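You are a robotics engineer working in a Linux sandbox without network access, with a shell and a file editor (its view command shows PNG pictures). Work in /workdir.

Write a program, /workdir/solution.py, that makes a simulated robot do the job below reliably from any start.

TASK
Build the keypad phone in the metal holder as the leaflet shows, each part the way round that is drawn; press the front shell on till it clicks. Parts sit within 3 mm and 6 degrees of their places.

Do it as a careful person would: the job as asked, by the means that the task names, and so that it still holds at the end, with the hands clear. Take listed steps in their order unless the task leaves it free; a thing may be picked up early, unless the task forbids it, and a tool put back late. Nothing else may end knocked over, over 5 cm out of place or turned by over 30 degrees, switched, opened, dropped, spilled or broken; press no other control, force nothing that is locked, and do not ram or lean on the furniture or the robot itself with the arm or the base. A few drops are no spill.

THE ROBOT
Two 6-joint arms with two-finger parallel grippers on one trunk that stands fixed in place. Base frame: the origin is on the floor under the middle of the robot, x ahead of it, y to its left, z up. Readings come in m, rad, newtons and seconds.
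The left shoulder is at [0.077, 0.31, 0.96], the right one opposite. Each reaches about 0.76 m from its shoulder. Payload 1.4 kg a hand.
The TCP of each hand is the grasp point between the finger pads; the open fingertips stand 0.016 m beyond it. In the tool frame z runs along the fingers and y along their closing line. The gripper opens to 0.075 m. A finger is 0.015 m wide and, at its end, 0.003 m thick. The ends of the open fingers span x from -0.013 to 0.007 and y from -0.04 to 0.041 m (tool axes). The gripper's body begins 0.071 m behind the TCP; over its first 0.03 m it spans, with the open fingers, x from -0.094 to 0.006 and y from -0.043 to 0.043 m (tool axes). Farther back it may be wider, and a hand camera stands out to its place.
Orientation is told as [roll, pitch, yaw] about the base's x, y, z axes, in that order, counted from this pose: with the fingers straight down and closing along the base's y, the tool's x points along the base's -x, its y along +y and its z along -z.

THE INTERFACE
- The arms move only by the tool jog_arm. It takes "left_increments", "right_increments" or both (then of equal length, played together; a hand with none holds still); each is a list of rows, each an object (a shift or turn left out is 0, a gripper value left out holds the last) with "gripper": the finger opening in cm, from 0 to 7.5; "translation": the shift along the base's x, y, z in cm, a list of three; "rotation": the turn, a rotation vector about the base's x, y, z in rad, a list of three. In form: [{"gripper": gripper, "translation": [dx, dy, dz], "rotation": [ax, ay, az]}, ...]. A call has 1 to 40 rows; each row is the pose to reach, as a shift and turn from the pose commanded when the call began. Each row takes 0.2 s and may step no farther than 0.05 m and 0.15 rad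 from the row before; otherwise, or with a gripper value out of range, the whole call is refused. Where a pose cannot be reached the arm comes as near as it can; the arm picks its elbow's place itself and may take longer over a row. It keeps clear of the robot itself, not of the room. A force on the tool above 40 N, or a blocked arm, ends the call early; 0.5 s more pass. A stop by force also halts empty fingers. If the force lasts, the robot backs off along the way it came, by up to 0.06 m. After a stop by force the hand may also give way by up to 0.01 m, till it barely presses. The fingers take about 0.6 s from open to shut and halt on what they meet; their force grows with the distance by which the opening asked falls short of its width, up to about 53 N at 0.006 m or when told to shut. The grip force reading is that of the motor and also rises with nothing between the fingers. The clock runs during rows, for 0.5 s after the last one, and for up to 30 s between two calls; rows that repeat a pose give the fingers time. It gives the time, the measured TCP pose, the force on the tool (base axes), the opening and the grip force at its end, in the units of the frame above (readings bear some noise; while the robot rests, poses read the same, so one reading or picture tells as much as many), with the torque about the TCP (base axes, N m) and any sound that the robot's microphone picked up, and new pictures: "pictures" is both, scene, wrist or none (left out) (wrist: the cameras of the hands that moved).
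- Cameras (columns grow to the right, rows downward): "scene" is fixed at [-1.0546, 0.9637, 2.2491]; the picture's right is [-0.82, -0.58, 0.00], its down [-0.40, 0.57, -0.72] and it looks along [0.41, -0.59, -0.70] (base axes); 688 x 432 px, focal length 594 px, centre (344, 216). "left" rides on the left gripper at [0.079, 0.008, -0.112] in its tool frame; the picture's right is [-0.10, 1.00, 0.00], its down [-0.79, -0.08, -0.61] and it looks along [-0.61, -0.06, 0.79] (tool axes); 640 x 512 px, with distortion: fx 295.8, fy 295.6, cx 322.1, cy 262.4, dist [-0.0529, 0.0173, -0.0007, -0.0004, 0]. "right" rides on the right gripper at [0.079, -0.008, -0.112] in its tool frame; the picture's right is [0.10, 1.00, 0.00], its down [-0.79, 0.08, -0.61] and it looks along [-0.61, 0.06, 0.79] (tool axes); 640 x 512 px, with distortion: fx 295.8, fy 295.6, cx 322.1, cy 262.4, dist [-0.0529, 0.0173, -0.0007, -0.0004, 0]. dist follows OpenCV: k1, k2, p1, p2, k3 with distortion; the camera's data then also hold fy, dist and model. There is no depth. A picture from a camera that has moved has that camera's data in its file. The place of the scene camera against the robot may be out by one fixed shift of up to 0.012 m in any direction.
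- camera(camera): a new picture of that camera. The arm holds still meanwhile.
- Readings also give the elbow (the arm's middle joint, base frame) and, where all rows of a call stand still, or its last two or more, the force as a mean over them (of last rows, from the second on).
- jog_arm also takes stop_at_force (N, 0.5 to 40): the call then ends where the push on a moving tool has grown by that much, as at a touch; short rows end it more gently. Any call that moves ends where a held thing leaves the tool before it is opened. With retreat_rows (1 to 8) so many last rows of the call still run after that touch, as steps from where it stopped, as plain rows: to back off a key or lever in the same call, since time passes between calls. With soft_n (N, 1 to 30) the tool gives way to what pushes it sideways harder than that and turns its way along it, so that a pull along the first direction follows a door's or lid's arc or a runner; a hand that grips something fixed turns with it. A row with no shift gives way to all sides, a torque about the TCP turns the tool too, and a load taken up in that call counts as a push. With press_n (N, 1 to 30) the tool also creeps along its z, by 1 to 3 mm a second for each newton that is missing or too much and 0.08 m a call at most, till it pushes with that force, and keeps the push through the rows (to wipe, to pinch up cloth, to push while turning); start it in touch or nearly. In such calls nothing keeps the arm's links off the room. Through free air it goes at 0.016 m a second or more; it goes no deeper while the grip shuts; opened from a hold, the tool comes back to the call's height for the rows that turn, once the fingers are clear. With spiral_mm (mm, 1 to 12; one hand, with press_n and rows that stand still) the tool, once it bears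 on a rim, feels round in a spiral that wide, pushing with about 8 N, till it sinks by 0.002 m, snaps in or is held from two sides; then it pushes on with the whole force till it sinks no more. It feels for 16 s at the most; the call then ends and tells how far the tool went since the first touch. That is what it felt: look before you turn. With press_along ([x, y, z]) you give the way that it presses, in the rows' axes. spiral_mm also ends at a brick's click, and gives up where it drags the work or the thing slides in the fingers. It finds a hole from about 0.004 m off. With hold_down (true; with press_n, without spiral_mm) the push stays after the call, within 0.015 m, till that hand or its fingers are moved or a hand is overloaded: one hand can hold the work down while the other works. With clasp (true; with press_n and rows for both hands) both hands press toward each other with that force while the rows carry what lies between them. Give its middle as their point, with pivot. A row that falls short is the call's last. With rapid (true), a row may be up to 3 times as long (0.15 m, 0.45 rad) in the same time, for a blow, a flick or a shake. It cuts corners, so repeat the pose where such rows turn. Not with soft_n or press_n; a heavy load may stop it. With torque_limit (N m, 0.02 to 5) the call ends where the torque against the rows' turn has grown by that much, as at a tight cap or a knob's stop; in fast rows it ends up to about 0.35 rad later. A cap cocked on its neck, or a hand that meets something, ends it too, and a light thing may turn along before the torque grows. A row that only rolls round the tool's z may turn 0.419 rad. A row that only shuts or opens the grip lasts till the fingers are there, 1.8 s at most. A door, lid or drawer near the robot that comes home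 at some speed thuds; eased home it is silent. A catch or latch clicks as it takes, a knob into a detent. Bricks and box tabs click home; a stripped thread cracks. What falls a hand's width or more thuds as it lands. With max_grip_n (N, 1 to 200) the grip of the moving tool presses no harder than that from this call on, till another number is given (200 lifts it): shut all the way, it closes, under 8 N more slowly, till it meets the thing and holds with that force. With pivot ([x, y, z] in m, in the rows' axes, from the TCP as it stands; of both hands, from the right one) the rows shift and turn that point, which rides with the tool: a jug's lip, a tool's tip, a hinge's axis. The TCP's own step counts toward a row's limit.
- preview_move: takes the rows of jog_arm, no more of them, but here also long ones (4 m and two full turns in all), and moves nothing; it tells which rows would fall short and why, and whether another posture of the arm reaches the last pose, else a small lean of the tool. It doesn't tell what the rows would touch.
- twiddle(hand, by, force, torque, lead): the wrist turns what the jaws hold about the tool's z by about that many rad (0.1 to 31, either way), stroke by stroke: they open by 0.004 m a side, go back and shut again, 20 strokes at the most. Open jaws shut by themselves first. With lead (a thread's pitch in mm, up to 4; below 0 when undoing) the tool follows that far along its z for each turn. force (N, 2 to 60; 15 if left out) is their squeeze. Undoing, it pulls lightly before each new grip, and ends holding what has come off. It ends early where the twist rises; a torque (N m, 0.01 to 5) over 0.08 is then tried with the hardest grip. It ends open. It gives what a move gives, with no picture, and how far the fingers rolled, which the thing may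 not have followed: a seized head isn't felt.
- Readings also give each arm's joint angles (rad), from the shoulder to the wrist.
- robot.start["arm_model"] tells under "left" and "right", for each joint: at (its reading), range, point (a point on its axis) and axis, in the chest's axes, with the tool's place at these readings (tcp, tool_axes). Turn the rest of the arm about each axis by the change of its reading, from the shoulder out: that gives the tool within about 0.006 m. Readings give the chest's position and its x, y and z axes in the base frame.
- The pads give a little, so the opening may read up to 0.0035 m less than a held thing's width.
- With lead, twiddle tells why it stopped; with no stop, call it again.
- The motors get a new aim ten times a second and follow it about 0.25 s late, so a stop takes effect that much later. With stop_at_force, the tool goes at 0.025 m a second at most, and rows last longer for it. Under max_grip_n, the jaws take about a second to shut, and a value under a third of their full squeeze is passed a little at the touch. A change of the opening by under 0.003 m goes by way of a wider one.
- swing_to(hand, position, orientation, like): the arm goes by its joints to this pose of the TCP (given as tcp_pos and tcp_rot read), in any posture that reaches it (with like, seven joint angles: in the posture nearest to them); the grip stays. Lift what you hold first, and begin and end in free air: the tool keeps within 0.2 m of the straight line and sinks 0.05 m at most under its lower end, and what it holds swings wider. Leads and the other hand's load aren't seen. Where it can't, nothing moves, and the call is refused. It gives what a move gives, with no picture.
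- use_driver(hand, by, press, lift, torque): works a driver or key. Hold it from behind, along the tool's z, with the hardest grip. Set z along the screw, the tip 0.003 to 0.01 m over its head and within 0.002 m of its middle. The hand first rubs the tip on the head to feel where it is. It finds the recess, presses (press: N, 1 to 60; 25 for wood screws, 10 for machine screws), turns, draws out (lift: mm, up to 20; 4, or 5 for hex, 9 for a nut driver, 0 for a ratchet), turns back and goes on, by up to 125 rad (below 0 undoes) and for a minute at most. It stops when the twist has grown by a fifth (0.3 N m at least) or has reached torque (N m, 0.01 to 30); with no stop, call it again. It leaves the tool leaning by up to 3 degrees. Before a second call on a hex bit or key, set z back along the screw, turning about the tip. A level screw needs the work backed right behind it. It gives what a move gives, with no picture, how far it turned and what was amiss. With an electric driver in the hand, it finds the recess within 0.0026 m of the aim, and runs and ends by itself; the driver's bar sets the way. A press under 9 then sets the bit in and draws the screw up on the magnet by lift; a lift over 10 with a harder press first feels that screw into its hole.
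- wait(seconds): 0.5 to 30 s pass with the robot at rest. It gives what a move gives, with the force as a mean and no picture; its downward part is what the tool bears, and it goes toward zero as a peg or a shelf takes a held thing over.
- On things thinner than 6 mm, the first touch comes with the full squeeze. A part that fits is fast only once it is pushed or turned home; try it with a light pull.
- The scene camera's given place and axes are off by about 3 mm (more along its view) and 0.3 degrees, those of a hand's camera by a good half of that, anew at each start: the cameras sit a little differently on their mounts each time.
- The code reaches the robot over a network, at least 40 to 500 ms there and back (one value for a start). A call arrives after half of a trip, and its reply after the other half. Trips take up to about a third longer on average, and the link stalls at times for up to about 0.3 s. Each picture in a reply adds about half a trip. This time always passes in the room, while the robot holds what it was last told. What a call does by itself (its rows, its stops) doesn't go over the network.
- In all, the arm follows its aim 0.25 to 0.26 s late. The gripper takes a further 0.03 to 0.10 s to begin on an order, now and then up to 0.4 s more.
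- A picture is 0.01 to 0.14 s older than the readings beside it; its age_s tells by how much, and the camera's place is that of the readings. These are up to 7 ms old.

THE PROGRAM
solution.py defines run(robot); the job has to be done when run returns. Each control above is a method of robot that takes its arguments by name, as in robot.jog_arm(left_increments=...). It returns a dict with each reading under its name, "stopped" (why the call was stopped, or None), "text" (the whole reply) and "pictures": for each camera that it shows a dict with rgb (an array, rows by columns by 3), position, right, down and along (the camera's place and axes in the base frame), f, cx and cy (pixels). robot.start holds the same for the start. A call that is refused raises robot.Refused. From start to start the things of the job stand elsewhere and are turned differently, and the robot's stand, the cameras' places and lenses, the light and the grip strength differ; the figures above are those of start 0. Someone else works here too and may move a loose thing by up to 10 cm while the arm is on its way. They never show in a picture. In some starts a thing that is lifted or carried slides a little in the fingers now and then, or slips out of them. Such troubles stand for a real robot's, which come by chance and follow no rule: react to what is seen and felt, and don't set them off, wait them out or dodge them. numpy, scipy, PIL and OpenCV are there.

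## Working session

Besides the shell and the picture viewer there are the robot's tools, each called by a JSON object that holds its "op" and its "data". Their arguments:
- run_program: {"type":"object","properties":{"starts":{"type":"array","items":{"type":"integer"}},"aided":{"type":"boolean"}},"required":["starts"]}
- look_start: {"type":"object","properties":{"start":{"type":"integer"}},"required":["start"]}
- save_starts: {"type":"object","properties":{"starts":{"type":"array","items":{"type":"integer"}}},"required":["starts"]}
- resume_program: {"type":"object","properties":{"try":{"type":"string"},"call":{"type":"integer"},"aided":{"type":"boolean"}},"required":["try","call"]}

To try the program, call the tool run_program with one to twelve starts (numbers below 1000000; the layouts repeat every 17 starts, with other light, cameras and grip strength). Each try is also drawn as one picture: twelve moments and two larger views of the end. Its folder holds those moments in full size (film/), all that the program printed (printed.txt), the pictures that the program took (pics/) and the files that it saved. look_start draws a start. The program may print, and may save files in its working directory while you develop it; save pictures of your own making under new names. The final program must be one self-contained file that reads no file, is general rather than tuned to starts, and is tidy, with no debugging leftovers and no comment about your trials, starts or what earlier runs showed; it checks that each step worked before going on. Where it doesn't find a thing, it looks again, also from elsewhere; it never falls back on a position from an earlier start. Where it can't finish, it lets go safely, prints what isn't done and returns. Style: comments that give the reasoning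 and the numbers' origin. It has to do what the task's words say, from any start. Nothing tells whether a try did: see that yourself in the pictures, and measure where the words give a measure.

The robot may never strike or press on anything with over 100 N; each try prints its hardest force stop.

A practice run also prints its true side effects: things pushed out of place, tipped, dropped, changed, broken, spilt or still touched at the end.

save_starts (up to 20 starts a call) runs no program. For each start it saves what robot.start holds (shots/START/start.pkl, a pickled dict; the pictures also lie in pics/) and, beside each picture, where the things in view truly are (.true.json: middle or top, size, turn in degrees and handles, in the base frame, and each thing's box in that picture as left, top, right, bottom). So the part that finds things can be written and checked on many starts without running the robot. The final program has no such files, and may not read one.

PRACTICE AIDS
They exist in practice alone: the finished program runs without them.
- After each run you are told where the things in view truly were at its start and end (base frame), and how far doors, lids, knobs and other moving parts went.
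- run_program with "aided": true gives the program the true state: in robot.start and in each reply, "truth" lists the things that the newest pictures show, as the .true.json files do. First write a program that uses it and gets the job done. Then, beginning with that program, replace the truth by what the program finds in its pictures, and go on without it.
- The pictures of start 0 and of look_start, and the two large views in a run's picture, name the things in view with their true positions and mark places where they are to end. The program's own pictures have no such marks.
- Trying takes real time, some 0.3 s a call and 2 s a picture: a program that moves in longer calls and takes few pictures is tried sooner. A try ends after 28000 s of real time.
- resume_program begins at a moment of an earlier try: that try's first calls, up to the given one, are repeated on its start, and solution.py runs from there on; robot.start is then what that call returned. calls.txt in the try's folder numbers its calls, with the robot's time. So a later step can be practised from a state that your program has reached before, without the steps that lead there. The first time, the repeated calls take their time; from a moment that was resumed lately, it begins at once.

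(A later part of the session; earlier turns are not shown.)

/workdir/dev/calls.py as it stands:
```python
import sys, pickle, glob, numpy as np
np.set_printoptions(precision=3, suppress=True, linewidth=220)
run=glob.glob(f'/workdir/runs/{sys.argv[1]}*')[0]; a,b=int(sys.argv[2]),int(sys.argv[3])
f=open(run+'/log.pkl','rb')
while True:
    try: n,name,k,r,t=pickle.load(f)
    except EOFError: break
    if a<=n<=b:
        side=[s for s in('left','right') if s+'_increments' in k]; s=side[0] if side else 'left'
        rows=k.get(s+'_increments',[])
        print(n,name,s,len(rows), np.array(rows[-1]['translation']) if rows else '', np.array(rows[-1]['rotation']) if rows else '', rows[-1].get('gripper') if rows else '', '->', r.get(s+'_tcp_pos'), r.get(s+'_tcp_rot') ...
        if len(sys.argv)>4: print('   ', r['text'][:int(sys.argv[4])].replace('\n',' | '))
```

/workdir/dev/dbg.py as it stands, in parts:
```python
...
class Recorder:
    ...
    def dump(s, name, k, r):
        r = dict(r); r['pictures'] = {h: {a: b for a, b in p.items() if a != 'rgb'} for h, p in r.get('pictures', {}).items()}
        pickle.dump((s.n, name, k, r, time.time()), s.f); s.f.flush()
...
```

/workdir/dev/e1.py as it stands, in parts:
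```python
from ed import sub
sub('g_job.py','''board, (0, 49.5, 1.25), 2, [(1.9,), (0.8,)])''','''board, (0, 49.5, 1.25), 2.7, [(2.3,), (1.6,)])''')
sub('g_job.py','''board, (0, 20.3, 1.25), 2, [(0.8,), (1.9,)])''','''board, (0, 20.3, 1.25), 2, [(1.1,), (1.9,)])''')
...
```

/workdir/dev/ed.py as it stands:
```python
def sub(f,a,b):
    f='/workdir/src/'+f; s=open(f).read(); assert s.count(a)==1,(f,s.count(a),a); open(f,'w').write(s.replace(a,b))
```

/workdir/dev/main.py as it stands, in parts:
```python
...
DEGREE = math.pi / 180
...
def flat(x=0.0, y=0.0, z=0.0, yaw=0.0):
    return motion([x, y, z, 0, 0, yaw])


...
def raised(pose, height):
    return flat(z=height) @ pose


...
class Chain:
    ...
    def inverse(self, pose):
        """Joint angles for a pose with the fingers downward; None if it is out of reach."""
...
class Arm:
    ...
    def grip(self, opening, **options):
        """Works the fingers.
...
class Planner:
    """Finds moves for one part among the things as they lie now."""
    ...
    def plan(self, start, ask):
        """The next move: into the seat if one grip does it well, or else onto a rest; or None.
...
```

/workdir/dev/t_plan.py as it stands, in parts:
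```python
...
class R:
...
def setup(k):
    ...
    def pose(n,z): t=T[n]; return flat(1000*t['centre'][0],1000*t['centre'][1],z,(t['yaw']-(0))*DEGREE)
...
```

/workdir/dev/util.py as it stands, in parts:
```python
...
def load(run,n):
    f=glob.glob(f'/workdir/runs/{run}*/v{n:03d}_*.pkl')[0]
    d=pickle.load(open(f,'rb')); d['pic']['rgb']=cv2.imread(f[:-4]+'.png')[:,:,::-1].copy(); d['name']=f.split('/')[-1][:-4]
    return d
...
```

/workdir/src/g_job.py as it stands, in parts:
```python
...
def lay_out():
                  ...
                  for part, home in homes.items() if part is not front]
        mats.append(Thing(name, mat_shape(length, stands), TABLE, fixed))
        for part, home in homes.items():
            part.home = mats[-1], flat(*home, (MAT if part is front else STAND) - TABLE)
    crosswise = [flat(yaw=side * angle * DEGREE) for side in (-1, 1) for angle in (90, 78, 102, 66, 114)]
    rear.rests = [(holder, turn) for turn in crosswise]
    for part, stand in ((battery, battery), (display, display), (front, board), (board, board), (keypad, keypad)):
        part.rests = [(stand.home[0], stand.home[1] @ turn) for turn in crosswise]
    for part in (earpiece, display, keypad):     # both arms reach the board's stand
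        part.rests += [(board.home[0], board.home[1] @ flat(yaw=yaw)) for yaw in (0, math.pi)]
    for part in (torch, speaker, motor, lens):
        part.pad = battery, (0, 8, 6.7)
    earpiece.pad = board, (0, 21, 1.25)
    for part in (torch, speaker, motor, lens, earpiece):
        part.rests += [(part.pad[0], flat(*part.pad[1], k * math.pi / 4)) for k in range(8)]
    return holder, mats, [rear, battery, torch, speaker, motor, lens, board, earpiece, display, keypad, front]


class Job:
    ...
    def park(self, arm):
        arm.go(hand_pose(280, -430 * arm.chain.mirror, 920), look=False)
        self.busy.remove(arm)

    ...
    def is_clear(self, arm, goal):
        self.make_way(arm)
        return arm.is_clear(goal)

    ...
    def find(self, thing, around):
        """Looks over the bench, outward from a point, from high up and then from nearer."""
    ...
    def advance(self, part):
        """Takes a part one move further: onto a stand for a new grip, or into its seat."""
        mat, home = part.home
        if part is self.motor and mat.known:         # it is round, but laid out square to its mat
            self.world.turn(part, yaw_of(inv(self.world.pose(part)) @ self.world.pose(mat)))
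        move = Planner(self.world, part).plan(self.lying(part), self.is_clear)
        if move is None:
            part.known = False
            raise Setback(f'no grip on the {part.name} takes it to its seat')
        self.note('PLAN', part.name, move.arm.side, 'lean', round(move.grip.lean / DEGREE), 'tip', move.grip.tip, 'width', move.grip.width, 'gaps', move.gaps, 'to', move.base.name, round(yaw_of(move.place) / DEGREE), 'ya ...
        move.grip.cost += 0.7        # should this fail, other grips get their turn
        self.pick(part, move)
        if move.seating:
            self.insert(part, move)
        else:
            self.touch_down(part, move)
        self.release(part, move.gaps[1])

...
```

```bash
cd /workdir/dev; python calls.py 027_start98 205 260 330 | cut -c1-480 | head -70
```

```text
205 jog_arm right 20 [ 1.545  0.888 -0.322] [ 0.006 -0.109  0.456] 7.5 -> [0.4218, 0.0459, 0.8131] [-0.009, -0.204, 0.468] [0.761, 1.03, 0.0, 0.934, 0.984, 1.637, 0.286] None
    time: 612.8 | left_tcp_pos: [0.2787, 0.4351, 0.9188] | left_tcp_rot: [0.019, 0.01, -0.061] | left_ft_force: [0.3, -0.7, 1.0] | left_wrist_torque: [-0.01, 0.03, 0.01] | left_grip_width: 0.075 | left_finger_force: 0.1 | left_joint angles: [-0.454, 0.113, 0.0, 1.953, 1.073, 1.593, -0.515] | left_elbow: [0.1049, 0.3221, 1.2222] | right_tcp_pos: [0.42
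206 preview_move right 4 [-15.343 -16.99    6.62 ] [-0.083  0.156 -0.046] None -> None None None None
    every row is in reach
207 jog_arm right 21 [-14.882 -16.846   6.966] [-0.079  0.163 -0.045] 7.5 -> [0.2724, -0.1219, 0.8819] [-0.012, -0.024, 0.424] [0.67, 0.23, 0.0, 1.962, 0.929, 1.588, 0.246] None
    time: 618.3 | left_tcp_pos: [0.2787, 0.4351, 0.9187] | left_tcp_rot: [0.019, 0.01, -0.061] | left_ft_force: [-1.0, 0.2, -0.3] | left_wrist_torque: [0.02, 0.01, 0.03] | left_grip_width: 0.075 | left_finger_force: 0.1 | left_joint angles: [-0.454, 0.113, 0.0, 1.953, 1.073, 1.593, -0.515] | left_elbow: [0.1049, 0.3221, 1.2222] | right_tcp_pos: [0.27
208 jog_arm right 24 [  1.398 -30.672   3.733] [-0.017  0.004 -0.409] None -> [0.2848, -0.4289, 0.918] [-0.028, -0.016, 0.014] [-0.435, 0.105, 0.0, 1.962, 1.049, 1.59, -0.449] None
    time: 625.6 | left_tcp_pos: [0.2787, 0.435, 0.9186] | left_tcp_rot: [0.019, 0.01, -0.061] | left_ft_force: [-0.1, -0.5, 0.0] | left_wrist_torque: [0.03, 0.04, 0.0] | left_grip_width: 0.075 | left_finger_force: 0.0 | left_joint angles: [-0.454, 0.113, 0.0, 1.953, 1.073, 1.593, -0.515] | left_elbow: [0.1049, 0.3221, 1.2222] | right_tcp_pos: [0.2848
209 preview_move left 6 [ -1.375 -41.579  -3.992] [-0.026 -0.014 -0.558] None -> None None None None
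    every row is in reach
210 jog_arm left 27 [ -0.95  -41.679  -3.681] [-0.027 -0.008 -0.561] 7.5 -> [0.2707, 0.0186, 0.8821] [-0.002, -0.01, -0.621] [0.895, 0.508, 0.0, 1.576, 1.047, 1.571, 0.274] None
    time: 632.0 | left_tcp_pos: [0.2707, 0.0186, 0.8821] | left_tcp_rot: [-0.002, -0.01, -0.621] | left_ft_force: [-1.1, 2.7, 0.6] | left_wrist_torque: [0.02, 0.0, 0.02] | left_grip_width: 0.075 | left_finger_force: 0.1 | left_joint angles: [0.895, 0.508, 0.0, 1.576, 1.047, 1.571, 0.274] | left_elbow: [0.1532, 0.1841, 1.191] | right_tcp_pos: [0.2848,
211 jog_arm left 28 [ 1.015 41.693  3.815] [0.03  0.004 0.557] None -> [0.2794, 0.4351, 0.9199] [0.022, 0.009, -0.065] [-0.452, 0.112, 0.0, 1.951, 1.075, 1.595, -0.517] None
    time: 643.7 | left_tcp_pos: [0.2794, 0.4351, 0.9199] | left_tcp_rot: [0.022, 0.009, -0.065] | left_ft_force: [-2.4, -1.5, -0.5] | left_wrist_torque: [0.06, 0.04, 0.0] | left_grip_width: 0.075 | left_finger_force: 0.1 | left_joint angles: [-0.452, 0.112, 0.0, 1.951, 1.075, 1.595, -0.517] | left_elbow: [0.1041, 0.322, 1.2222] | right_tcp_pos: [0.28
212 preview_move right 6 [ -6.302  21.309 -15.203] [ 0.121 -0.136  1.53 ] None -> None None None None
    right hand would fall short: row 6 (row 6: the arm would meet the robot's body; short by 0.046 m and 0.0 rad; no clear posture reaches the last pose from here; it does with the tool turned by [-0.175, 0.192, 0.035] rad about the base axes)
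213 preview_move right 4 [ -6.579  21.44  -15.224] [ 0.01  -0.184 -0.04 ] None -> None None None None
    right hand would fall short: row 2, 3, 4 (row 2: the arm would meet the robot's body; short by 0.006 m and 0.0 rad; no clear posture reaches the last pose from here; it does with the tool turned by [-0.175, 0.192, -0.035] rad about the base axes)
214 preview_move right 6 [ -6.329  21.413 -15.254] [ 0.055 -0.068  1.532] None -> None None None None
    right hand would fall short: row 6 (row 6: the arm would meet the robot's body; short by 0.046 m and 0.0 rad; no clear posture reaches the last pose from here; it does with the tool turned by [-0.175, 0.192, 0.017] rad about the base axes)
215 preview_move right 4 [ -6.529  21.406 -15.315] [ 0.01  -0.096 -0.039] None -> None None None None
    every row is in reach
216 preview_move right 6 [ -9.089  21.612 -15.23 ] [-0.031 -0.093 -1.366] None -> None None None None
    right hand would fall short: row 4, 5, 6 (row 4: the arm would meet the robot's body; short by 0.009 m and 0.052 rad; no clear posture reaches the last pose from here)
217 preview_move right 6 [ -6.359  21.512 -15.325] [-0.011 -0.     1.532] None -> None None None None
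    right hand would fall short: row 6 (row 6: the arm would meet the robot's body; short by 0.047 m and 0.0 rad; no clear posture reaches the last pose from here; it does with the tool turned by [-0.175, 0.192, 0.0] rad about the base axes)
218 preview_move right 4 [ -6.482  21.374 -15.417] [ 0.01  -0.008 -0.039] None -> None None None None
    every row is in reach
219 preview_move right 5 [ -9.089  21.474 -15.308] [ 0.025 -0.02  -1.367] None -> None None None None
    right hand would fall short: row 4, 5 (row 4: the arm would meet the robot's body; short by 0.034 m and 0.192 rad; no clear posture reaches the last pose from here)
220 preview_move left 8 [ -6.919 -65.92  -14.427] [-0.059 -0.53  -0.031] None -> None None None None
    left hand would fall short: row 7, 8 (row 7: the arm would meet the robot's body; short by 0.005 m and 0.0 rad; no clear posture reaches the last pose from here)
221 preview_move right 7 [ -8.931  21.449 -15.133] [ 0.139 -0.123  1.772] None -> None None None None
    right hand would fall short: row 5, 6, 7 (row 5: the arm would meet the robot's body; short by 0.017 m and 0.122 rad; no clear posture reaches the last pose from here)
222 preview_move right 7 [ -8.982  21.561 -15.178] [ 0.063 -0.062  1.774] None -> None None None None
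    right hand would fall short: row 5, 6, 7 (row 5: the arm would meet the robot's body; short by 0.018 m and 0.122 rad; no clear posture reaches the last pose from here)
223 preview_move right 6 [ -9.038  21.665 -15.245] [-0.013 -0.001  1.774] None -> None None None None
    right hand would fall short: row 4, 5, 6 (row 4: the arm would meet the robot's body; short by 0.011 m and 0.087 rad; no clear posture reaches the last pose from here)
224 preview_move right 5 [ -9.124  21.595 -15.24 ] [-0.024 -0.095 -1.157] None -> None None None None
    right hand would fall short: row 4, 5 (row 4: the arm would meet the robot's body; short by 0.031 m and 0.14 rad; no clear posture reaches the last pose from here)
225 preview_move right 5 [ -9.113  21.464 -15.326] [ 0.023 -0.018 -1.158] None -> None None None None
    right hand would fall short: row 4, 5 (row 4: the arm would meet the robot's body; short by 0.028 m and 0.122 rad; no clear posture reaches the last pose from here)
226 preview_move right 7 [ -8.884  21.475 -15.133] [ 0.153 -0.108  1.981] None -> None None None None
    right hand would fall short: row 5, 6, 7 (row 5: the arm would meet the robot's body; short by 0.018 m and 0.14 rad; no clear posture reaches the last pose from here)
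227 preview_move right 7 [ -8.948  21.591 -15.166] [ 0.068 -0.054  1.984] None -> None None None None
    right hand would fall short: row 5, 6, 7 (row 5: the arm would meet the robot's body; short by 0.021 m and 0.175 rad; no clear posture reaches the last pose from here)
228 preview_move right 7 [ -9.021  21.699 -15.224] [-0.017 -0.     1.984] None -> None None None None
    right hand would fall short: row 5, 6, 7 (row 5: the arm would meet the robot's body; short by 0.024 m and 0.192 rad; no clear posture reaches the last pose from here)
229 preview_move right 6 [ -9.06   21.488 -15.285] [ 0.029 -0.021 -1.576] None -> None None None None
    right hand would fall short: row 4, 5, 6 (row 4: the arm would meet the robot's body; short by 0.01 m and 0.07 rad; no clear posture reaches the last pose from here)
230 preview_move right 6 [ -8.982  21.431 -15.134] [ 0.126 -0.136  1.562] None -> None None None None
    right hand would fall short: row 4, 5, 6 (row 4: the arm would meet the robot's body; short by 0.012 m and 0.07 rad; no clear posture reaches the last pose from here)
231 preview_move right 6 [ -9.017  21.534 -15.19 ] [ 0.058 -0.069  1.564] None -> None None None None
    right hand would fall short: row 4, 5, 6 (row 4: the arm would meet the robot's body; short by 0.012 m and 0.07 rad; no clear posture reaches the last pose from here)
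232 preview_move right 6 [ -9.054  21.631 -15.265] [-0.009 -0.001  1.565] None -> None None None None
    right hand would fall short: row 4, 5, 6 (row 4: the arm would meet the robot's body; short by 0.012 m and 0.07 rad; no clear posture reaches the last pose from here)
233 preview_move right 6 [ -9.034  21.421 -15.135] [ 0.112 -0.147  1.353] None -> None None None None
    right hand would fall short: row 4, 5, 6 (row 4: the arm would meet the robot's body; short by 0.01 m and 0.052 rad; no clear posture reaches the last pose from here)
234 preview_move right 5 [ -9.052  21.512 -15.201] [ 0.053 -0.074  1.355] None -> None None None None
    right hand would fall short: row 4, 5 (row 4: the arm would meet the robot's body; short by 0.035 m and 0.192 rad; no clear posture reaches the last pose from here)
235 preview_move right 5 [ -9.071  21.598 -15.283] [-0.006 -0.002  1.355] None -> None None None None
    right hand would fall short: row 4, 5 (row 4: the arm would meet the robot's body; short by 0.035 m and 0.192 rad; no clear posture reaches the last pose from here)
236 preview_move right 6 [ -6.388  21.402 -15.355] [ 0.028 -0.022 -1.609] None -> None None None None
    right hand would fall short: row 6 (row 6: the arm would meet the robot's body; short by 0.049 m and 0.0 rad; no clear posture reaches the last pose from here; it does with the tool turned by [0.0, 0.262, 0.0] rad about the base axes)
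237 preview_move right 5 [ -9.085  21.419 -15.138] [ 0.097 -0.156  1.143] None -> None None None None
    right hand would fall short: row 4, 5 (row 4: the arm would meet the robot's body; short by 0.033 m and 0.157 rad; no clear posture reaches the last pose from here)
238 preview_move right 5 [ -9.086  21.496 -15.211] [ 0.047 -0.079  1.145] None -> None None None None
    right hand would fall short: row 4, 5 (row 4: the arm would meet the robot's body; short by 0.032 m and 0.14 rad; no clear posture reaches the last pose from here)
239 preview_move right 5 [ -9.087  21.568 -15.299] [-0.003 -0.002  1.146] None -> None None None None
    right hand would fall short: row 4, 5 (row 4: the arm would meet the robot's body; short by 0.029 m and 0.14 rad; no clear posture reaches the last pose from here)
```

```bash
cd /workdir; for r in 76 94 78; do echo == $r; grep "PLAN\|Trying\|RECAL" runs/027_start$r/notes.txt | cut -d'|' -f1 | cut -c1-200; done; cat dev/mk.sh; cat dev/addon.py
```

```text
== 76
[22 74s r] PLAN rear shell right lean 15 tip 0.6 width 52.0 gaps (4.5, 4.5) to holder 114 yaw -8 cost 1.1 
[37 122s r] PLAN rear shell right lean 10 tip 0.6 width 52.0 gaps (4.5, 4.5) to holder 0 yaw 114 cost 0.9 
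Trying again: stopped in row 5 (right hand): the held thing left the tool; the commanded pose is now the measured one.
[54 168s r] PLAN rear shell right lean 15 tip 0.6 width 52.0 gaps (4.5, 4.5) to holder 0 yaw 116 cost 1.2 
[80 247s r] PLAN battery left lean 10 tip 2.9 width 36.0 gaps (4.5, 4.5) to left mat 90 yaw 0 cost 0.7 
[96 295s l] PLAN battery right lean 20 tip 2.9 width 36.0 gaps (4.5, 4.5) to rear shell 0 yaw 90 cost 1.9 
[127 367s r] PLAN torch left lean 20 tip 2.9 width 16.2 gaps (4.5, 4.5) to battery 135 yaw -90 cost 1.1 
[151 436s l] PLAN torch right lean 10 tip 3.6 width 16.2 gaps (4.5, 1.6) to rear shell 180 yaw -45 cost 3.1 
[179 520s r] PLAN loudspeaker left lean 25 tip 2.9 width 24.0 gaps (4.5, 4.5) to rear shell 180 yaw -90 cost 4.1 
[205 591s l] PLAN motor left lean 20 tip 2.9 width 12.0 gaps (4.5, 4.5) to battery 0 yaw 0 cost 1.1 
[225 653s l] PLAN motor right lean 10 tip 2.9 width 12.0 gaps (4.5, 4.5) to rear shell 0 yaw 0 cost 0.9 
[249 725s r] PLAN rear camera left lean 25 tip 2.9 width 12.0 gaps (4.5, 1.6) to rear shell 90 yaw 0 cost 5.8 
[275 806s l] PLAN main board right lean 10 tip -3 width 40.7 gaps (4.5, 4.5) to rear shell 0 yaw -3 cost 0.5 
[295 857s r] PLAN earpiece right lean 10 tip 2.3 width 14.0 gaps (4.5, 2.5) to main board 180 yaw -4 cost 1.0 
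Trying again: no grip on the display takes it to its seat.
[321 924s r] PLAN display right lean 10 tip 1.1 width 43.0 gaps (4.5, 4.5) to right mat 66 yaw 87 cost 0.9 
[336 972s r] PLAN display right lean 10 tip 1.1 width 34.7 gaps (4.5, 4.5) to main board 0 yaw 63 cost 0.6 
[355 1021s r] PLAN keypad right lean 10 tip 1.1 width 36.0 gaps (4.5, 4.5) to main board 0 yaw -3 cost 0.3 
[389 1119s r] PLAN front shell right lean 15 tip 6 width 52.0 gaps (4.5, 4.5) to rear shell 0 yaw -3 cost 0.6 
== 94
[28 91s r] PLAN rear shell right lean 20 tip 0.6 width 52.0 gaps (4.5, 4.5) to holder 0 yaw -1 cost 0.8 
[48 149s r] PLAN battery left lean 15 tip 2.9 width 52.0 gaps (4.5, 4.5) to rear shell 0 yaw 92 cost 6.0 
RECAL 65
[73 225s l] PLAN torch left lean 25 tip 2.9 width 8.3 gaps (4.5, 4.5) to battery 45 yaw 1 cost 8.6 
[97 293s l] PLAN torch right lean 25 tip 2.9 width 16.2 gaps (4.5, 1.6) to rear shell 0 yaw 45 cost 7.2 
Trying again: the right arm cannot reach.
[124 377s r] PLAN torch right lean 25 tip 2.9 width 16.2 gaps (4.5, 1.6) to rear shell 0 yaw 0 cost 7.8 
[164 504s r] PLAN loudspeaker left lean 25 tip 2.9 width 24.0 gaps (4.5, 4.5) to rear shell 180 yaw -88 cost 5.3 
[198 590s l] PLAN motor left lean 30 tip 2.9 width 12.0 gaps (4.5, 4.5) to rear shell 0 yaw 2 cost 9.2 
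[220 651s l] PLAN rear camera left lean 25 tip 2.9 width 12.0 gaps (4.5, 1.6) to rear shell 90 yaw 2 cost 6.6 
Trying again: the left arm fell short.
[243 720s l] PLAN rear camera right lean 25 tip 2.9 width 12.0 gaps (4.5, 1.6) to rear shell 0 yaw 91 cost 5.5 
[265 787s r] PLAN main board right lean 20 tip -3 width 40.7 gaps (4.5, 4.5) to rear shell 0 yaw 1 cost 0.8 
[285 836s r] PLAN earpiece right lean 25 tip 2.3 width 14.0 gaps (4.5, 2.5) to main board 180 yaw 2 cost 6.3 
[310 904s r] PLAN display right lean 10 tip 1.1 width 43.0 gaps (4.5, 4.5) to right mat 66 yaw 91 cost 0.8 
[325 948s r] PLAN display right lean 25 tip 1.1 width 34.7 gaps (4.5, 4.5) to main board 0 yaw 68 cost 2.7 
[354 1039s r] PLAN keypad right lean 15 tip 1.1 width 36.0 gaps (4.5, 4.5) to main board 0 yaw 1 cost 0.6 
[376 1101s r] PLAN front shell right lean 20 tip 6 width 52.0 gaps (4.5, 4.5) to rear shell 0 yaw 1 cost 0.9 
== 78
[23 93s r] PLAN rear shell left lean 10 tip 0.6 width 52.0 gaps (2.5, 4.5) to holder 0 yaw -104 cost 1.4 
[42 150s l] PLAN battery left lean 10 tip 2.9 width 52.0 gaps (4.5, 4.5) to rear shell 0 yaw 90 cost 1.8 
Trying again: stopped in row 21 (left hand): the held thing left the tool; the commanded pose is now the measured one.
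[56 190s l] PLAN battery left lean 5 tip 2.9 width 52.0 gaps (4.5, 4.5) to rear shell 0 yaw 90 cost 2.1 
Trying again: the battery is not where it was.
[59 196s l] PLAN battery left lean 15 tip 2.9 width 52.0 gaps (4.5, 4.5) to rear shell 0 yaw 58 cost 1.9 
[79 253s l] PLAN torch left lean 20 tip 2.9 width 16.2 gaps (4.5, 1.6) to rear shell 180 yaw -91 cost 2.9 
[112 342s l] PLAN loudspeaker left lean 10 tip 2.9 width 24.0 gaps (4.5, 4.5) to rear shell 0 yaw 90 cost 1.3 
Trying again: the loudspeaker is not down in its seat.
[134 408s l] PLAN loudspeaker left lean 15 tip 2.9 width 24.0 gaps (4.5, 4.5) to rear shell 0 yaw -1 cost 1.1 
Trying again: the loudspeaker has slid in the fingers.
[166 511s l] PLAN loudspeaker left lean 5 tip 2.9 width 24.0 gaps (4.5, 4.5) to rear shell 0 yaw -1 cost 1.1 
[190 578s l] PLAN motor left lean 10 tip 2.9 width 12.0 gaps (4.5, 4.5) to rear shell 0 yaw 0 cost 0.8 
[213 646s l] PLAN rear camera left lean 10 tip 2.9 width 12.0 gaps (4.5, 1.6) to rear shell 90 yaw 0 cost 1.7 
[233 706s l] PLAN main board left lean 10 tip -3 width 40.7 gaps (4.5, 4.5) to rear shell 0 yaw 4 cost 0.4 
[253 759s l] PLAN earpiece left lean 20 tip 2.3 width 14.0 gaps (4.5, 2.5) to main board 180 yaw 4 cost 2.2 
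[282 842s l] PLAN display right lean 10 tip 1.1 width 34.7 gaps (4.5, 4.5) to right mat -90 yaw 4 cost 0.7 
[298 892s r] PLAN display left lean 15 tip 1.1 width 34.7 gaps (4.5, 4.5) to main board 0 yaw -85 cost 1.0 
[318 957s l] PLAN keypad right lean 20 tip 1.1 width 36.0 gaps (4.5, 4.5) to main board 0 yaw 4 cost 2.2 
[338 1019s r] PLAN front shell left lean 25 tip 6 width 52.0 gaps (4.5, 4.5) to rear shell 0 yaw 4 cost 2.5 
#!/bin/bash
# main.py: the clean program; solution.py: the same with debug lines and the recorder
# mk.sh [final | RUN PART [extra.py]]
cd /workdir; cat src/*.py dev/addon.py > dev/dbg.py; cat src/*.py | grep -v '#D$' > dev/main.py
if [ "$1" = final ]; then cp dev/main.py solution.py
elif [ -n "$1" ]; then f=$(ls /workdir/runs/$1*/cp_$2.pkl); sed "s#^RESUME = None#RESUME = '$f'#" dev/dbg.py > solution.py; grep "^CP $(echo $2 | tr _ ' ')" $(dirname $f)/notes.txt; [ -n "$3" ] && cat dev/$3 >> solution.py
else cp dev/dbg.py solution.py; fi
python -c "import ast;ast.parse(open('solution.py').read());ast.parse(open('dev/main.py').read())"


# ---- development only ----
import pickle, sys, time, traceback, glob, os
RESUME = None
LIMIT = 6
def checkpoint(job, name):
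    w = job.world
    if not isinstance(job.robot, Recorder): return
    start = dict(job.robot.start); start['pictures'] = {h: {a: b for a, b in p.items() if a != 'rgb'} for h, p in start['pictures'].items()}
    state = dict(start=start, n=job.robot.n, cov=w.kalman.covariance, values=[e.value for e in w.kalman.estimates], busy=[a.side for a in job.busy], arm=w.arm.side,
                 things={t.name: (t.known, getattr(t, 'installed', False)) for t in w.things},
                 arms=[{k: getattr(a, k) for k in ('reading', 'opening', 'command', 'sag', 'effects', 'landings')} for a in w.arms], time=w.arm.reply['time'])
    pickle.dump(state, open(f'cp_{name.replace(" ", "_")}.pkl', 'wb'))
    print(f'CP {name} call {job.robot.n}')
def load_state(robot, file):
    s = pickle.load(open(file, 'rb')); now = robot.__dict__.get('now', robot.start); robot.start = s['start']; job = Job(robot); w = job.world
    w.kalman.covariance = s['cov']
    for e, v in zip(w.kalman.estimates, s['values']): e.value = v
    for t in w.things: t.known, t.installed = s['things'][t.name]
    for a, d in zip(w.arms, s['arms']): a.__dict__.update(d); a.reply = dict(a.reply, time=s['time'])
    job.busy = [a for a in w.arms if a.side in s['busy']]; w.arm = [a for a in w.arms if a.side == s['arm']][0]; robot.n = s['n']
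    if 'time' in now: print('resumed', now['time'], s['time'], (w.arm.read(now) - w.arm.reading)[:3, 3].round(2))
    return job
def restore(job):
    return load_state(job.robot, RESUME) if RESUME else job
class Recorder:
    def __init__(s, robot):
        s.robot = robot; s.start = robot.start; s.Refused = robot.Refused; s.n = 0; s.f = open('log.pkl', 'wb'); s.dump('start', {}, robot.start)
    def dump(s, name, k, r):
        r = dict(r); r['pictures'] = {h: {a: b for a, b in p.items() if a != 'rgb'} for h, p in r.get('pictures', {}).items()}
        pickle.dump((s.n, name, k, r, time.time()), s.f); s.f.flush()
    def __getattr__(s, name):
        def call(**k):
            r = getattr(s.robot, name)(**k); s.n += 1; s.dump(name, k, r); return r
        return call
_look = World.look
def _collect(w, arm):
    _look(w, arm)
    if isinstance(arm.robot, Recorder):
        with open('col.pkl', 'ab') as f:
            pickle.dump(dict(n=arm.robot.n, side=arm.side, data={k: v for k, v in arm.reply['pictures'][arm.side].items() if k != 'rgb'}, cam=arm.camera()[0], mount=arm.mount.value, opening=arm.opening,
                things={t.name: (w.pose(t), t.hand is not None, getattr(t, 'installed', False), t.fit.share if t.fit else 0) for t in w.things if t.known}), f)
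World.look = _collect
_run = run
def run(robot):
    t = time.time(); out = sys.stdout
    rec = Recorder(robot)
    if RESUME: rec.now, rec.start = rec.start, pickle.load(open(RESUME, 'rb'))['start']
    class Tee:
        def __init__(s): s.f = open('notes.txt', 'w'); s.skip = False
        def write(s, text):
            s.f.write(text); s.f.flush()
            if (text.startswith('[') and text.endswith(('l]', 'r]'))) or text.startswith('CP '): s.skip = True
            if not s.skip: out.write(text)
            if text.endswith('\n'): s.skip = False
        def flush(s): pass
    sys.stdout = Tee()
    try: _run(rec)
    except Exception: print(traceback.format_exc()[-700:])
    finally: sys.stdout = out
    print('real seconds', round(time.time() - t))
```

```bash
cd /workdir/dev; cat nt.sh; W=170 bash nt.sh 027_start76 305 322 go; python calls.py 027_start76 314 321 260 | cut -c1-330 | grep -v "^    time"; echo; W=200 bash nt.sh 027_start94 97 126 go
```

```text
#!/bin/bash
# nt.sh RUN from to [go]: notes between call numbers
f=$(ls /workdir/runs/$1*/notes.txt)
awk -v a=$2 -v b=$3 -v g=$4 '/^\[/{n=substr($1,2)+0} n>=a && n<=b && (g || ($4!="go" && $4!="found"))' $f | sed 's/np.float64//g' | { if [ -z "$4" ]; then sed 's/|.*//'; else cat; fi; } | cut -c1-${W:-190}
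[305 891s r] TOUCH [-0.08 -0.06 -0.07 -0.09] [-0.3, -0.7, 3.5] | holder:0.99/1 rear s:0.94/1 main b:0.94/2 left m:1.00/1 earpie:0.76/0
[305 891s r] at [ 1.1  -1.74 -0.01] 2.06 [0.14 0.21 0.14] [-0.3, -0.7, 3.5] | holder:0.99/1 rear s:0.94/1 main b:0.94/2 left m:1.00/1 earpie:0.76/0
[305 891s r] tips 1.8 2.3 | holder:0.99/1 rear s:0.94/1 main b:0.94/2 left m:1.00/1 earpie:0.76/0
[306 896s r] go [-0.06  0.45 -2.67] | holder:0.98/0 rear s:0.95/1 main b:0.92/0 left m:1.00/0 earpie:0.81/0
[306 896s r] at [0.42 0.19 6.53] 0.47 [0.15 0.23 0.26] [1.4, 0.0, 0.1] | holder:0.98/0 rear s:0.95/1 main b:0.92/0 left m:1.00/0 earpie:0.81/0
[307 899s r] go [1.37 0.54 2.42] | holder:0.98/1 rear s:0.92/1 main b:0.96/1 left m:1.00/0 earpie:0.81/0
[307 899s r] at [ 0.57 -1.35  6.63] 1.47 [0.14 0.23 0.25] [0.1, -0.7, 0.6] | holder:0.98/1 rear s:0.92/1 main b:0.96/1 left m:1.00/0 earpie:0.81/0
[308 903s r] go [-1.1  -1.25  1.35] | holder:0.98/0 rear s:0.91/1 main b:0.96/1 left m:1.00/0 earpie:0.81/0
[308 903s r] at [-1.21  1.17  5.54] 1.68 [0.13 0.23 0.25] [-1.8, -0.4, 1.0] | holder:0.98/0 rear s:0.91/1 main b:0.96/1 left m:1.00/0 earpie:0.81/0
[309 906s r] go [ 0.49 -0.28 -0.19] | holder:0.98/0 rear s:0.95/1 main b:0.96/0 left m:1.00/0 earpie:0.81/1
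[309 906s r] at [-0.23 -0.49  4.02] 0.55 [0.13 0.22 0.25] [-0.6, -0.6, -0.4] | holder:0.98/0 rear s:0.95/1 main b:0.96/0 left m:1.00/0 earpie:0.81/1
[310 909s r] sunk | holder:0.98/0 rear s:0.95/1 main b:0.96/0 left m:1.00/0 earpie:0.81/1
[310 909s r] at [ 0.09 -0.24  0.28] 0.26 [0.13 0.23 0.25] [1.5, -0.1, 2.7] | holder:0.98/1 rear s:0.93/1 main b:0.96/0 left m:1.00/0 earpie:0.79/0
[315 918s r] go [0.28 0.12 1.27] | holder:0.98/1 rear s:0.92/3 main b:0.97/5 left m:1.00/0 earpie:0.81/3
[315 918s r] SEAT earpiece [-0.09  0.01  0.14] 0.13 [ 0.3   0.1  -0.01  0.18] | holder:0.98/1 rear s:0.92/3 main b:0.97/5 left m:1.00/0 earpie:0.81/3
CP display call 315
Trying again: no grip on the display takes it to its seat.
[317 924s r] go [ 0.8  -0.15  0.85] | holder:0.94/1 rear s:0.99/1 main b:0.90/2 left m:1.00/0 keypad:0.75/3
[317 924s r] found right mat [ 483.48 -277.35  740.01] 86.8 0.0 {'sides': (0.9852941176470589), 'ends': (0.76)} | holder:0.94/1 rear s:0.99/1 main b:0.90/2 left m:1.00/0 
[317 924s r] found display [ 381.52 -316.64  753.19] 86.7 0.3 {'outline': (1.0), 'screen': (1.0), 'flex': (0.8076923076923077)} | holder:0.94/1 rear s:0.99/1 main b:0.90/
[321 924s r] PLAN display right lean 10 tip 1.1 width 43.0 gaps (4.5, 4.5) to right mat 66 yaw 87 cost 0.9 | holder:0.94/1 rear s:0.99/1 main b:0.90/2 left m:1.00/0 right
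[322 938s r] go [0.4  0.65 0.56] | holder:0.82/0 rear s:0.73/1 right :0.62/0 keypad:0.82/1 displa:0.97/1
314 preview_move right 2 [ 1.088  0.572 -0.507] [ 0.005 -0.062  0.274] None -> None None None None
    every row is in reach
315 jog_arm right 17 [ 1.619  0.626 -0.158] [ 0.007 -0.055  0.275] 7.5 -> [0.5226, -0.0623, 0.8131] [-0.04, -0.264, 0.321] [0.489, 1.068, 0.0, 0.864, 0.955, 1.653, 0.162] None
316 preview_move right 5 [-14.528 -24.976   6.484] [-0.045  0.266 -0.309] None -> None None None None
    every row is in reach
317 jog_arm right 23 [-13.864 -24.882   6.917] [-0.04   0.272 -0.308] 7.5 -> [0.3833, -0.3113, 0.8811] [-0.039, 0.011, 0.01] [-0.012, 0.429, 0.0, 1.7, 1.021, 1.609, -0.024] None
318 preview_move right 6 [ -0.554  -0.103 -11.437] [ 0.144 -0.097  1.541] None -> None None None None
    every row is in reach
319 preview_move right 3 [ -0.942   0.001 -11.587] [-0.054 -0.188 -0.442] None -> None None None None
    every row is in reach
320 preview_move right 5 [ -0.664  -0.147 -11.537] [ 0.102 -0.127  1.124] None -> None None None None
    every row is in reach
321 preview_move right 4 [  8.529  24.286 -10.508] [ 0.    -0.192  0.031] None -> None None None None
    every row is in reach

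[97 293s l] PLAN torch right lean 25 tip 2.9 width 16.2 gaps (4.5, 1.6) to rear shell 0 yaw 45 cost 7.2 | holder:0.94/3 front :0.77/0 rear s:0.98/8 main b:0.84/1 right :0.95/0 batter:0.94/2 displa:0.7
[98 305s r] go [-0.74 -2.04  0.42] | holder:0.92/3 front :0.83/3 rear s:0.92/2 left m:1.00/3 batter:0.96/2 torch:0.90/2
[99 309s r] go [0.5  0.59 0.62] | holder:0.84/2 front :0.81/11 rear s:0.96/0 left m:1.00/2 batter:0.87/1 torch:0.85/1
[100 312s r] go [-0.32 -0.98 -0.9 ] | holder:0.87/1 front :0.83/9 rear s:0.96/0 left m:0.98/2 batter:0.88/1 loudsp:0.64/11 torch:0.81/1
[100 312s r] hover [1.03 0.41 5.93] | holder:0.87/1 front :0.83/9 rear s:0.96/0 left m:0.98/2 batter:0.88/1 loudsp:0.64/11 torch:0.81/1
[101 316s r] go [-0.93 -0.51 -0.25] | holder:0.91/1 front :0.70/8 rear s:0.96/0 left m:0.98/1 batter:0.88/1 loudsp:0.78/1 torch:0.77/1
[101 316s r] down [1.17 0.33 0.24] | holder:0.91/1 front :0.70/8 rear s:0.96/0 left m:0.98/1 batter:0.88/1 loudsp:0.78/1 torch:0.77/1
[103 319s r] crept [0.4  0.11 0.03] | holder:0.91/1 front :0.70/8 rear s:0.96/0 left m:0.98/1 batter:0.88/1 loudsp:0.78/1 torch:0.77/1
[103 319s r] shut 15.2 16.2 13.8 | holder:0.91/1 front :0.70/8 rear s:0.96/0 left m:0.98/1 batter:0.88/1 loudsp:0.78/1 torch:0.77/1
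[104 321s r] lifted 15.2 [ 0.02  0.02  0.11 -0.01  0.02  0.  ] [ 0.22 -0.    0.14 -0.01 -0.01 -0.  ] | holder:0.91/1 front :0.88/5 rear s:0.89/2 left m:0.98/1 batter:0.93/1 loudsp:0.69/2 torch:0.84/2
[105 326s r] go [ 0.58  0.3  -0.26] | holder:0.93/1 front :0.58/1 rear s:0.81/1 main b:0.87/1 left m:1.00/0 right :1.00/0 batter:0.90/1 keypad:0.67/0 loudsp:0.77/2 torch:0.66/1 rear c:0.79/0
[105 326s r] at [-0.33  0.61 14.73] 0.7 [0.16 0.46 0.34] [1.4, 0.8, 0.4] | holder:0.93/1 front :0.58/1 rear s:0.81/1 main b:0.87/1 left m:1.00/0 right :1.00/0 batter:0.90/1 keypad:0.67/0 loudsp:0.77/2
[106 330s r] go [ 0.13 -0.37  0.3 ] | holder:0.93/1 front :0.52/0 rear s:0.74/2 main b:0.95/3 left m:1.00/0 right :1.00/1 batter:0.98/1 keypad:0.64/1 loudsp:0.70/1 torch:0.59/1 rear c:0.73/2
[106 330s r] at [0.33 0.13 3.33] 0.37 [0.14 0.46 0.34] [-0.1, 0.0, 1.0] | holder:0.93/1 front :0.52/0 rear s:0.74/2 main b:0.95/3 left m:1.00/0 right :1.00/1 batter:0.98/1 keypad:0.64/1 loudsp:0.70/1 
[107 332s r] TOUCH [0.01 0.06 0.08 0.03] [0.0, -1.4, 2.7] | holder:0.92/1 front :0.49/1 rear s:0.65/1 left m:1.00/0 right :1.00/1 batter:0.92/0 loudsp:0.77/2 torch:0.69/1 rear c:0.74/0
[107 332s r] at [-0.65  1.17  0.03] 1.35 [0.13 0.27 0.14] [0.0, -1.4, 2.7] | holder:0.92/1 front :0.49/1 rear s:0.65/1 left m:1.00/0 right :1.00/1 batter:0.92/0 loudsp:0.77/2 torch:0.69/1 rear c:0.74/
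[107 332s r] tips 2.78 2.9 | holder:0.92/1 front :0.49/1 rear s:0.65/1 left m:1.00/0 right :1.00/1 batter:0.92/0 loudsp:0.77/2 torch:0.69/1 rear c:0.74/0
[108 337s r] go [-0.91  0.21 -2.49] | holder:0.86/2 front :0.70/2 rear s:0.84/1 left m:1.00/0 right :1.00/0 batter:1.00/2 torch:0.70/1 motor:0.77/1 rear c:0.81/1
[108 337s r] at [-0.33 -1.1   7.02] 1.17 [0.11 0.28 0.21] [3.6, 2.4, 0.3] | holder:0.86/2 front :0.70/2 rear s:0.84/1 left m:1.00/0 right :1.00/0 batter:1.00/2 torch:0.70/1 motor:0.77/1 rear c:0.81/1
[109 341s r] go [0.67 0.43 1.39] | holder:0.88/1 front :0.68/1 rear s:0.81/1 left m:1.00/0 right :1.00/0 batter:0.99/3 torch:0.75/1 motor:0.73/1 rear c:0.80/0
[109 341s r] at [-0.41  0.57  5.9 ] 0.73 [0.11 0.28 0.21] [9.2, 5.4, -0.9] | holder:0.88/1 front :0.68/1 rear s:0.81/1 left m:1.00/0 right :1.00/0 batter:0.99/3 torch:0.75/1 motor:0.73/1 rear c:0.80/0
[110 344s r] go [-0.06 -0.04  1.16] | holder:0.86/1 front :0.69/2 rear s:0.84/2 left m:1.00/0 right :1.00/0 batter:0.97/2 torch:0.79/1 motor:0.80/1 rear c:0.74/0
[110 344s r] at [ 0.01 -0.05  5.69] 0.05 [0.1  0.28 0.2 ] [1.6, 0.0, -0.1] | holder:0.86/1 front :0.69/2 rear s:0.84/2 left m:1.00/0 right :1.00/0 batter:0.97/2 torch:0.79/1 motor:0.80/1 rear c:0.74/0
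[111 347s r] sunk | holder:0.86/1 front :0.69/2 rear s:0.84/2 left m:1.00/0 right :1.00/0 batter:0.97/2 torch:0.79/1 motor:0.80/1 rear c:0.74/0
[111 347s r] slid [ 0.29  1.61  0.5   0.14 -0.01 -0.01] 0 | holder:0.95/1 front :0.63/1 rear s:0.77/3 left m:1.00/0 batter:1.00/2 torch:0.68/2 motor:0.73/1
[111 347s r] at [-0.08  1.48  0.4 ] 1.54 [0.27 1.71 1.59] [-1.7, -0.3, 2.1] | holder:0.95/1 front :0.63/1 rear s:0.77/3 left m:1.00/0 batter:1.00/2 torch:0.68/2 motor:0.73/1
[112 351s r] rubbed | holder:0.95/1 front :0.63/1 rear s:0.77/3 left m:1.00/0 batter:1.00/2 torch:0.68/2 motor:0.73/1
[112 351s r] at [-0.06  1.12  0.7 ] 1.2 [0.25 1.61 1.49] [-4.6, -2.8, 2.1] | holder:0.97/1 front :0.64/1 rear s:0.74/3 left m:1.00/0 right :1.00/0 batter:1.00/1 torch:0.62/0 motor:0.75/1
[113 356s r] go [ 1.17 -0.9   1.2 ] | holder:0.97/1 front :0.72/1 rear s:0.86/4 main b:0.74/0 left m:1.00/0 right :1.00/1 batter:0.97/1 keypad:0.77/1 loudsp:0.86/1 torch:0.53/2 rear c:0.86/1
[113 356s r] at [ 0.89  1.71 15.53] 1.95 [0.24 1.52 1.39] [0.3, -0.5, 0.5] | holder:0.97/1 front :0.72/1 rear s:0.86/4 main b:0.74/0 left m:1.00/0 right :1.00/1 batter:0.97/1 keypad:0.77/1 loudsp:0.86
[114 359s r] go [-0.09  0.08  0.12] | holder:0.94/3 front :0.60/2 rear s:0.79/1 main b:0.83/0 left m:1.00/0 right :1.00/0 batter:0.98/1 loudsp:0.80/1 torch:0.47/1 rear c:0.93/1
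[114 359s r] at [-0.19  0.04  2.82] 0.21 [0.22 1.47 1.34] [-0.1, -0.7, 0.3] | holder:0.94/3 front :0.60/2 rear s:0.79/1 main b:0.83/0 left m:1.00/0 right :1.00/0 batter:0.98/1 loudsp:0.80/1 torch:0.47
[115 362s r] TOUCH [0.13 0.03 0.11 0.21] [2.2, 1.3, 4.2] | holder:0.95/2 front :0.57/3 rear s:0.76/2 main b:0.88/0 left m:0.94/0 right :1.00/1 batter:0.98/3 loudsp:0.74/0 torch:0.59/1 rear c:0.88/0
[115 362s r] at [-0.45  0.03  0.05] 0.46 [0.14 0.25 0.15] [2.2, 1.3, 4.2] | holder:0.95/2 front :0.57/3 rear s:0.76/2 main b:0.88/0 left m:0.94/0 right :1.00/1 batter:0.98/3 loudsp:0.74/0 torch:0.59/1
[115 362s r] tips 3.21 2.9 | holder:0.95/2 front :0.57/3 rear s:0.76/2 main b:0.88/0 left m:0.94/0 right :1.00/1 batter:0.98/3 loudsp:0.74/0 torch:0.59/1 rear c:0.88/0
Trying again: the right arm cannot reach.
[116 366s r] go [-0.2   0.12 -1.27] | holder:0.96/1 front :0.67/1 rear s:0.83/5 main b:0.79/0 left m:0.97/0 right :0.95/0 batter:0.94/1 keypad:0.75/0 loudsp:0.78/2 torch:0.59/4 rear c:0.74/0
[116 366s r] slid [ 0.28  0.16  0.43  0.01 -0.02 -0.01] 0.5882352941176471 | holder:0.96/1 front :0.67/1 rear s:0.83/5 main b:0.79/0 left m:0.97/0 right :0.95/0 batter:0.94/1 keypad:0.75/0 loudsp:0.78
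[116 366s r] at [-0.05 -1.96 14.22] 1.99 [0.29 1.9  1.38] [-3.1, -2.7, 0.4] | holder:0.96/1 front :0.67/1 rear s:0.83/5 main b:0.79/0 left m:0.97/0 right :0.95/0 batter:0.94/1 keypad:0.75/0 loudsp:0.7
[117 370s r] go [-0.83 -0.44 -0.4 ] | holder:0.92/2 front :0.51/1 rear s:0.71/2 main b:0.95/1 left m:1.00/0 right :1.00/1 batter:0.98/1 loudsp:0.75/1 torch:0.55/2 rear c:0.81/0
[117 370s r] at [ 0.53 -1.42  2.8 ] 1.63 [0.25 1.77 1.29] [-0.1, -0.9, 0.6] | holder:0.92/2 front :0.51/1 rear s:0.71/2 main b:0.95/1 left m:1.00/0 right :1.00/1 batter:0.98/1 loudsp:0.75/1 torch:0.55
[118 372s r] TOUCH [0.6  0.63 0.69 0.66] [-0.3, -0.9, 3.4] | holder:0.91/0 front :0.50/1 rear s:0.71/1 main b:0.91/1 left m:1.00/0 right :0.94/1 batter:0.98/3 loudsp:0.76/2 torch:0.71/0 rear c:0.69/1
[118 372s r] at [-1.1   1.28  0.04] 1.78 [0.16 0.29 0.15] [-0.3, -0.9, 3.4] | holder:0.91/0 front :0.50/1 rear s:0.71/1 main b:0.91/1 left m:1.00/0 right :0.94/1 batter:0.98/3 loudsp:0.76/2 torch:0.71
[124 377s r] PLAN torch right lean 25 tip 2.9 width 16.2 gaps (4.5, 1.6) to rear shell 0 yaw 0 cost 7.8 | holder:0.94/3 front :0.65/1 rear s:0.78/1 main b:0.87/0 left m:1.00/0 right :1.00/0 batter:0.9
[125 384s r] go [0.1  0.63 0.33] | holder:0.92/1 front :0.83/1 rear s:0.82/0 main b:0.93/1 left m:0.98/0 right :0.96/0 batter:0.98/2 keypad:0.75/2 loudsp:0.87/1 torch:0.99/0 rear c:0.76/0
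[126 388s r] go [-0.09  0.56  0.65] | holder:0.91/3 front :0.57/1 rear s:0.71/1 main b:0.88/0 left m:0.92/1 right :1.00/1 batter:0.91/3 keypad:0.66/0 loudsp:0.70/3 torch:0.85/1 rear c:0.81/1
```

```bash
cd /workdir/dev; python - <<'E'
from ed import sub
sub('g_job.py', """    for part in (earpiece, display, keypad):     # both arms reach the board's stand
        part.rests += [(board.home[0], board.home[1] @ flat(yaw=yaw)) for yaw in (0, math.pi)]
""", """    eighths = [k * math.pi / 4 for k in range(8)]
    for part in (earpiece, display, keypad):     # the board's stand is free by then, and both arms reach it
        part.rests += [(board.home[0], board.home[1] @ flat(yaw=yaw)) for yaw in eighths]
""")
sub('g_job.py', """[(part.pad[0], flat(*part.pad[1], k * math.pi / 4)) for k in range(8)]""", """[(part.pad[0], flat(*part.pad[1], yaw)) for yaw in eighths]""")
sub('g_job.py', """        if move is None:
            part.known = False
""", """        if move is None:
            self.find(mat, self.world.pose(part)[:3, 3])     # its stands may help
            part.known = False
""")
E
cat > x_plan.py <<'E'

def _things():
    return json.load(open('/workdir/dev/layouts.json'))
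import json
def run(robot):
    robot.n = 0
    job = Job(robot); w = job.world
    for arm in list(job.busy): job.park(arm)
    count = [0]
    def clear(arm, goal):
        count[0] += 1
        return arm.is_clear(goal)
    for k in LAYOUTS:
        L = _things()[str(k)]
        for t in w.things:
            t.estimate.value = np.array(L[t.name]); t.known = True
        out = []; t0 = time.time(); count[0] = 0
        for p in job.parts:
            s = ''
            for i in range(4):
                start = w.pose(p); m = Planner(w, p).plan(start, clear)
                if m is None: s += ' NONE'; break
                end = w.pose(m.base) @ m.place; e = [m.arm.chain.inverse(raised(x @ m.grip.pose, 5))[2] for x in (start, end)]
                s += f' {m.arm.side[0]}{round(m.grip.lean/DEGREE)}' + ('' if m.cost < 6 else f'({m.cost:.0f})'); p.estimate.value = end
                if m.seating: break
            p.estimate.value = w.pose(p.parent) @ p.seats[0]; out.append(p.name[:3] + s)
        print(k, '|'.join(out), count[0], round(time.time() - t0))
E
bash mk.sh; python - <<'E'
import t_plan, json
out={}
for k in range(17):
    job=t_plan.setup(k); out[k]={t.name: job.world.pose(t).tolist() for t in job.world.things}
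    print(k, {t.name[:7]: tuple(job.world.pose(t)[:2,3].round().astype(int).tolist()) for t in job.world.things if t.name in('holder','left mat','right mat','display','battery','rear shell','front shell')})
json.dump(out,open('layouts.json','w'))
E
```

```text
0 {'holder': (505, -20), 'front s': (638, -134), 'rear sh': (523, 0), 'left ma': (476, 143), 'right m': (561, -178), 'battery': (387, 190), 'display': (459, -220)}
1 {'holder': (505, 80), 'front s': (575, -56), 'rear sh': (515, 49), 'left ma': (511, 248), 'right m': (497, -98), 'battery': (421, 293), 'display': (394, -136)}
2 {'holder': (405, -70), 'front s': (490, -211), 'rear sh': (445, -77), 'left ma': (408, 85), 'right m': (417, -261), 'battery': (322, 138), 'display': (319, -309)}
3 {'holder': (405, 30), 'front s': (485, -95), 'rear sh': (346, -48), 'left ma': (405, 195), 'right m': (409, -139), 'battery': (315, 240), 'display': (307, -181)}
4 {'holder': (405, 30), 'front s': (507, -126), 'rear sh': (429, -18), 'left ma': (370, 189), 'right m': (427, -164), 'battery': (283, 239), 'display': (322, -196)}
5 {'holder': (455, -20), 'front s': (519, -149), 'rear sh': (395, 26), 'left ma': (437, 128), 'right m': (469, -212), 'battery': (345, 168), 'display': (371, -260)}
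6 {'holder': (405, 80), 'front s': (484, -43), 'rear sh': (330, 92), 'left ma': (405, 245), 'right m': (400, -104), 'battery': (315, 290), 'display': (295, -136)}
7 {'holder': (455, 130), 'front s': (545, 8), 'rear sh': (413, 231), 'left ma': (437, 286), 'right m': (479, -45), 'battery': (344, 324), 'display': (372, -70)}
8 {'holder': (455, -70), 'front s': (563, -229), 'rear sh': (439, -28), 'left ma': (455, 95), 'right m': (485, -272), 'battery': (365, 140), 'display': (383, -312)}
9 {'holder': (505, -20), 'front s': (561, -147), 'rear sh': (462, -35), 'left ma': (528, 133), 'right m': (486, -195), 'battery': (436, 175), 'display': (387, -242)}
10 {'holder': (405, 130), 'front s': (526, 0), 'rear sh': (375, 131), 'left ma': (405, 295), 'right m': (455, -54), 'battery': (315, 340), 'display': (360, -108)}
11 {'holder': (405, -20), 'front s': (468, -159), 'rear sh': (465, -30), 'left ma': (380, 143), 'right m': (390, -201), 'battery': (288, 185), 'display': (287, -239)}
12 {'holder': (405, 80), 'front s': (544, 22), 'rear sh': (397, 88), 'left ma': (405, 245), 'right m': (410, -85), 'battery': (315, 290), 'display': (310, -130)}
13 {'holder': (355, 30), 'front s': (399, -102), 'rear sh': (271, 30), 'left ma': (355, 195), 'right m': (329, -173), 'battery': (265, 240), 'display': (227, -215)}
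14 {'holder': (355, -20), 'front s': (468, -180), 'rear sh': (311, -122), 'left ma': (392, 129), 'right m': (378, -201), 'battery': (300, 171), 'display': (280, -249)}
15 {'holder': (405, 30), 'front s': (476, -74), 'rear sh': (323, 138), 'left ma': (407, 184), 'right m': (413, -135), 'battery': (313, 219), 'display': (313, -180)}
16 {'holder': (505, -20), 'front s': (574, -169), 'rear sh': (460, -114), 'left ma': (493, 126), 'right m': (510, -185), 'battery': (401, 168), 'display': (410, -230)}
```

```bash
cd /workdir; bash dev/mk.sh; echo "LAYOUTS=[13,14,2,11,4,6,12,15,3,10]" >> solution.py; cat dev/x_plan.py >> solution.py
```

```text
(no output)
```

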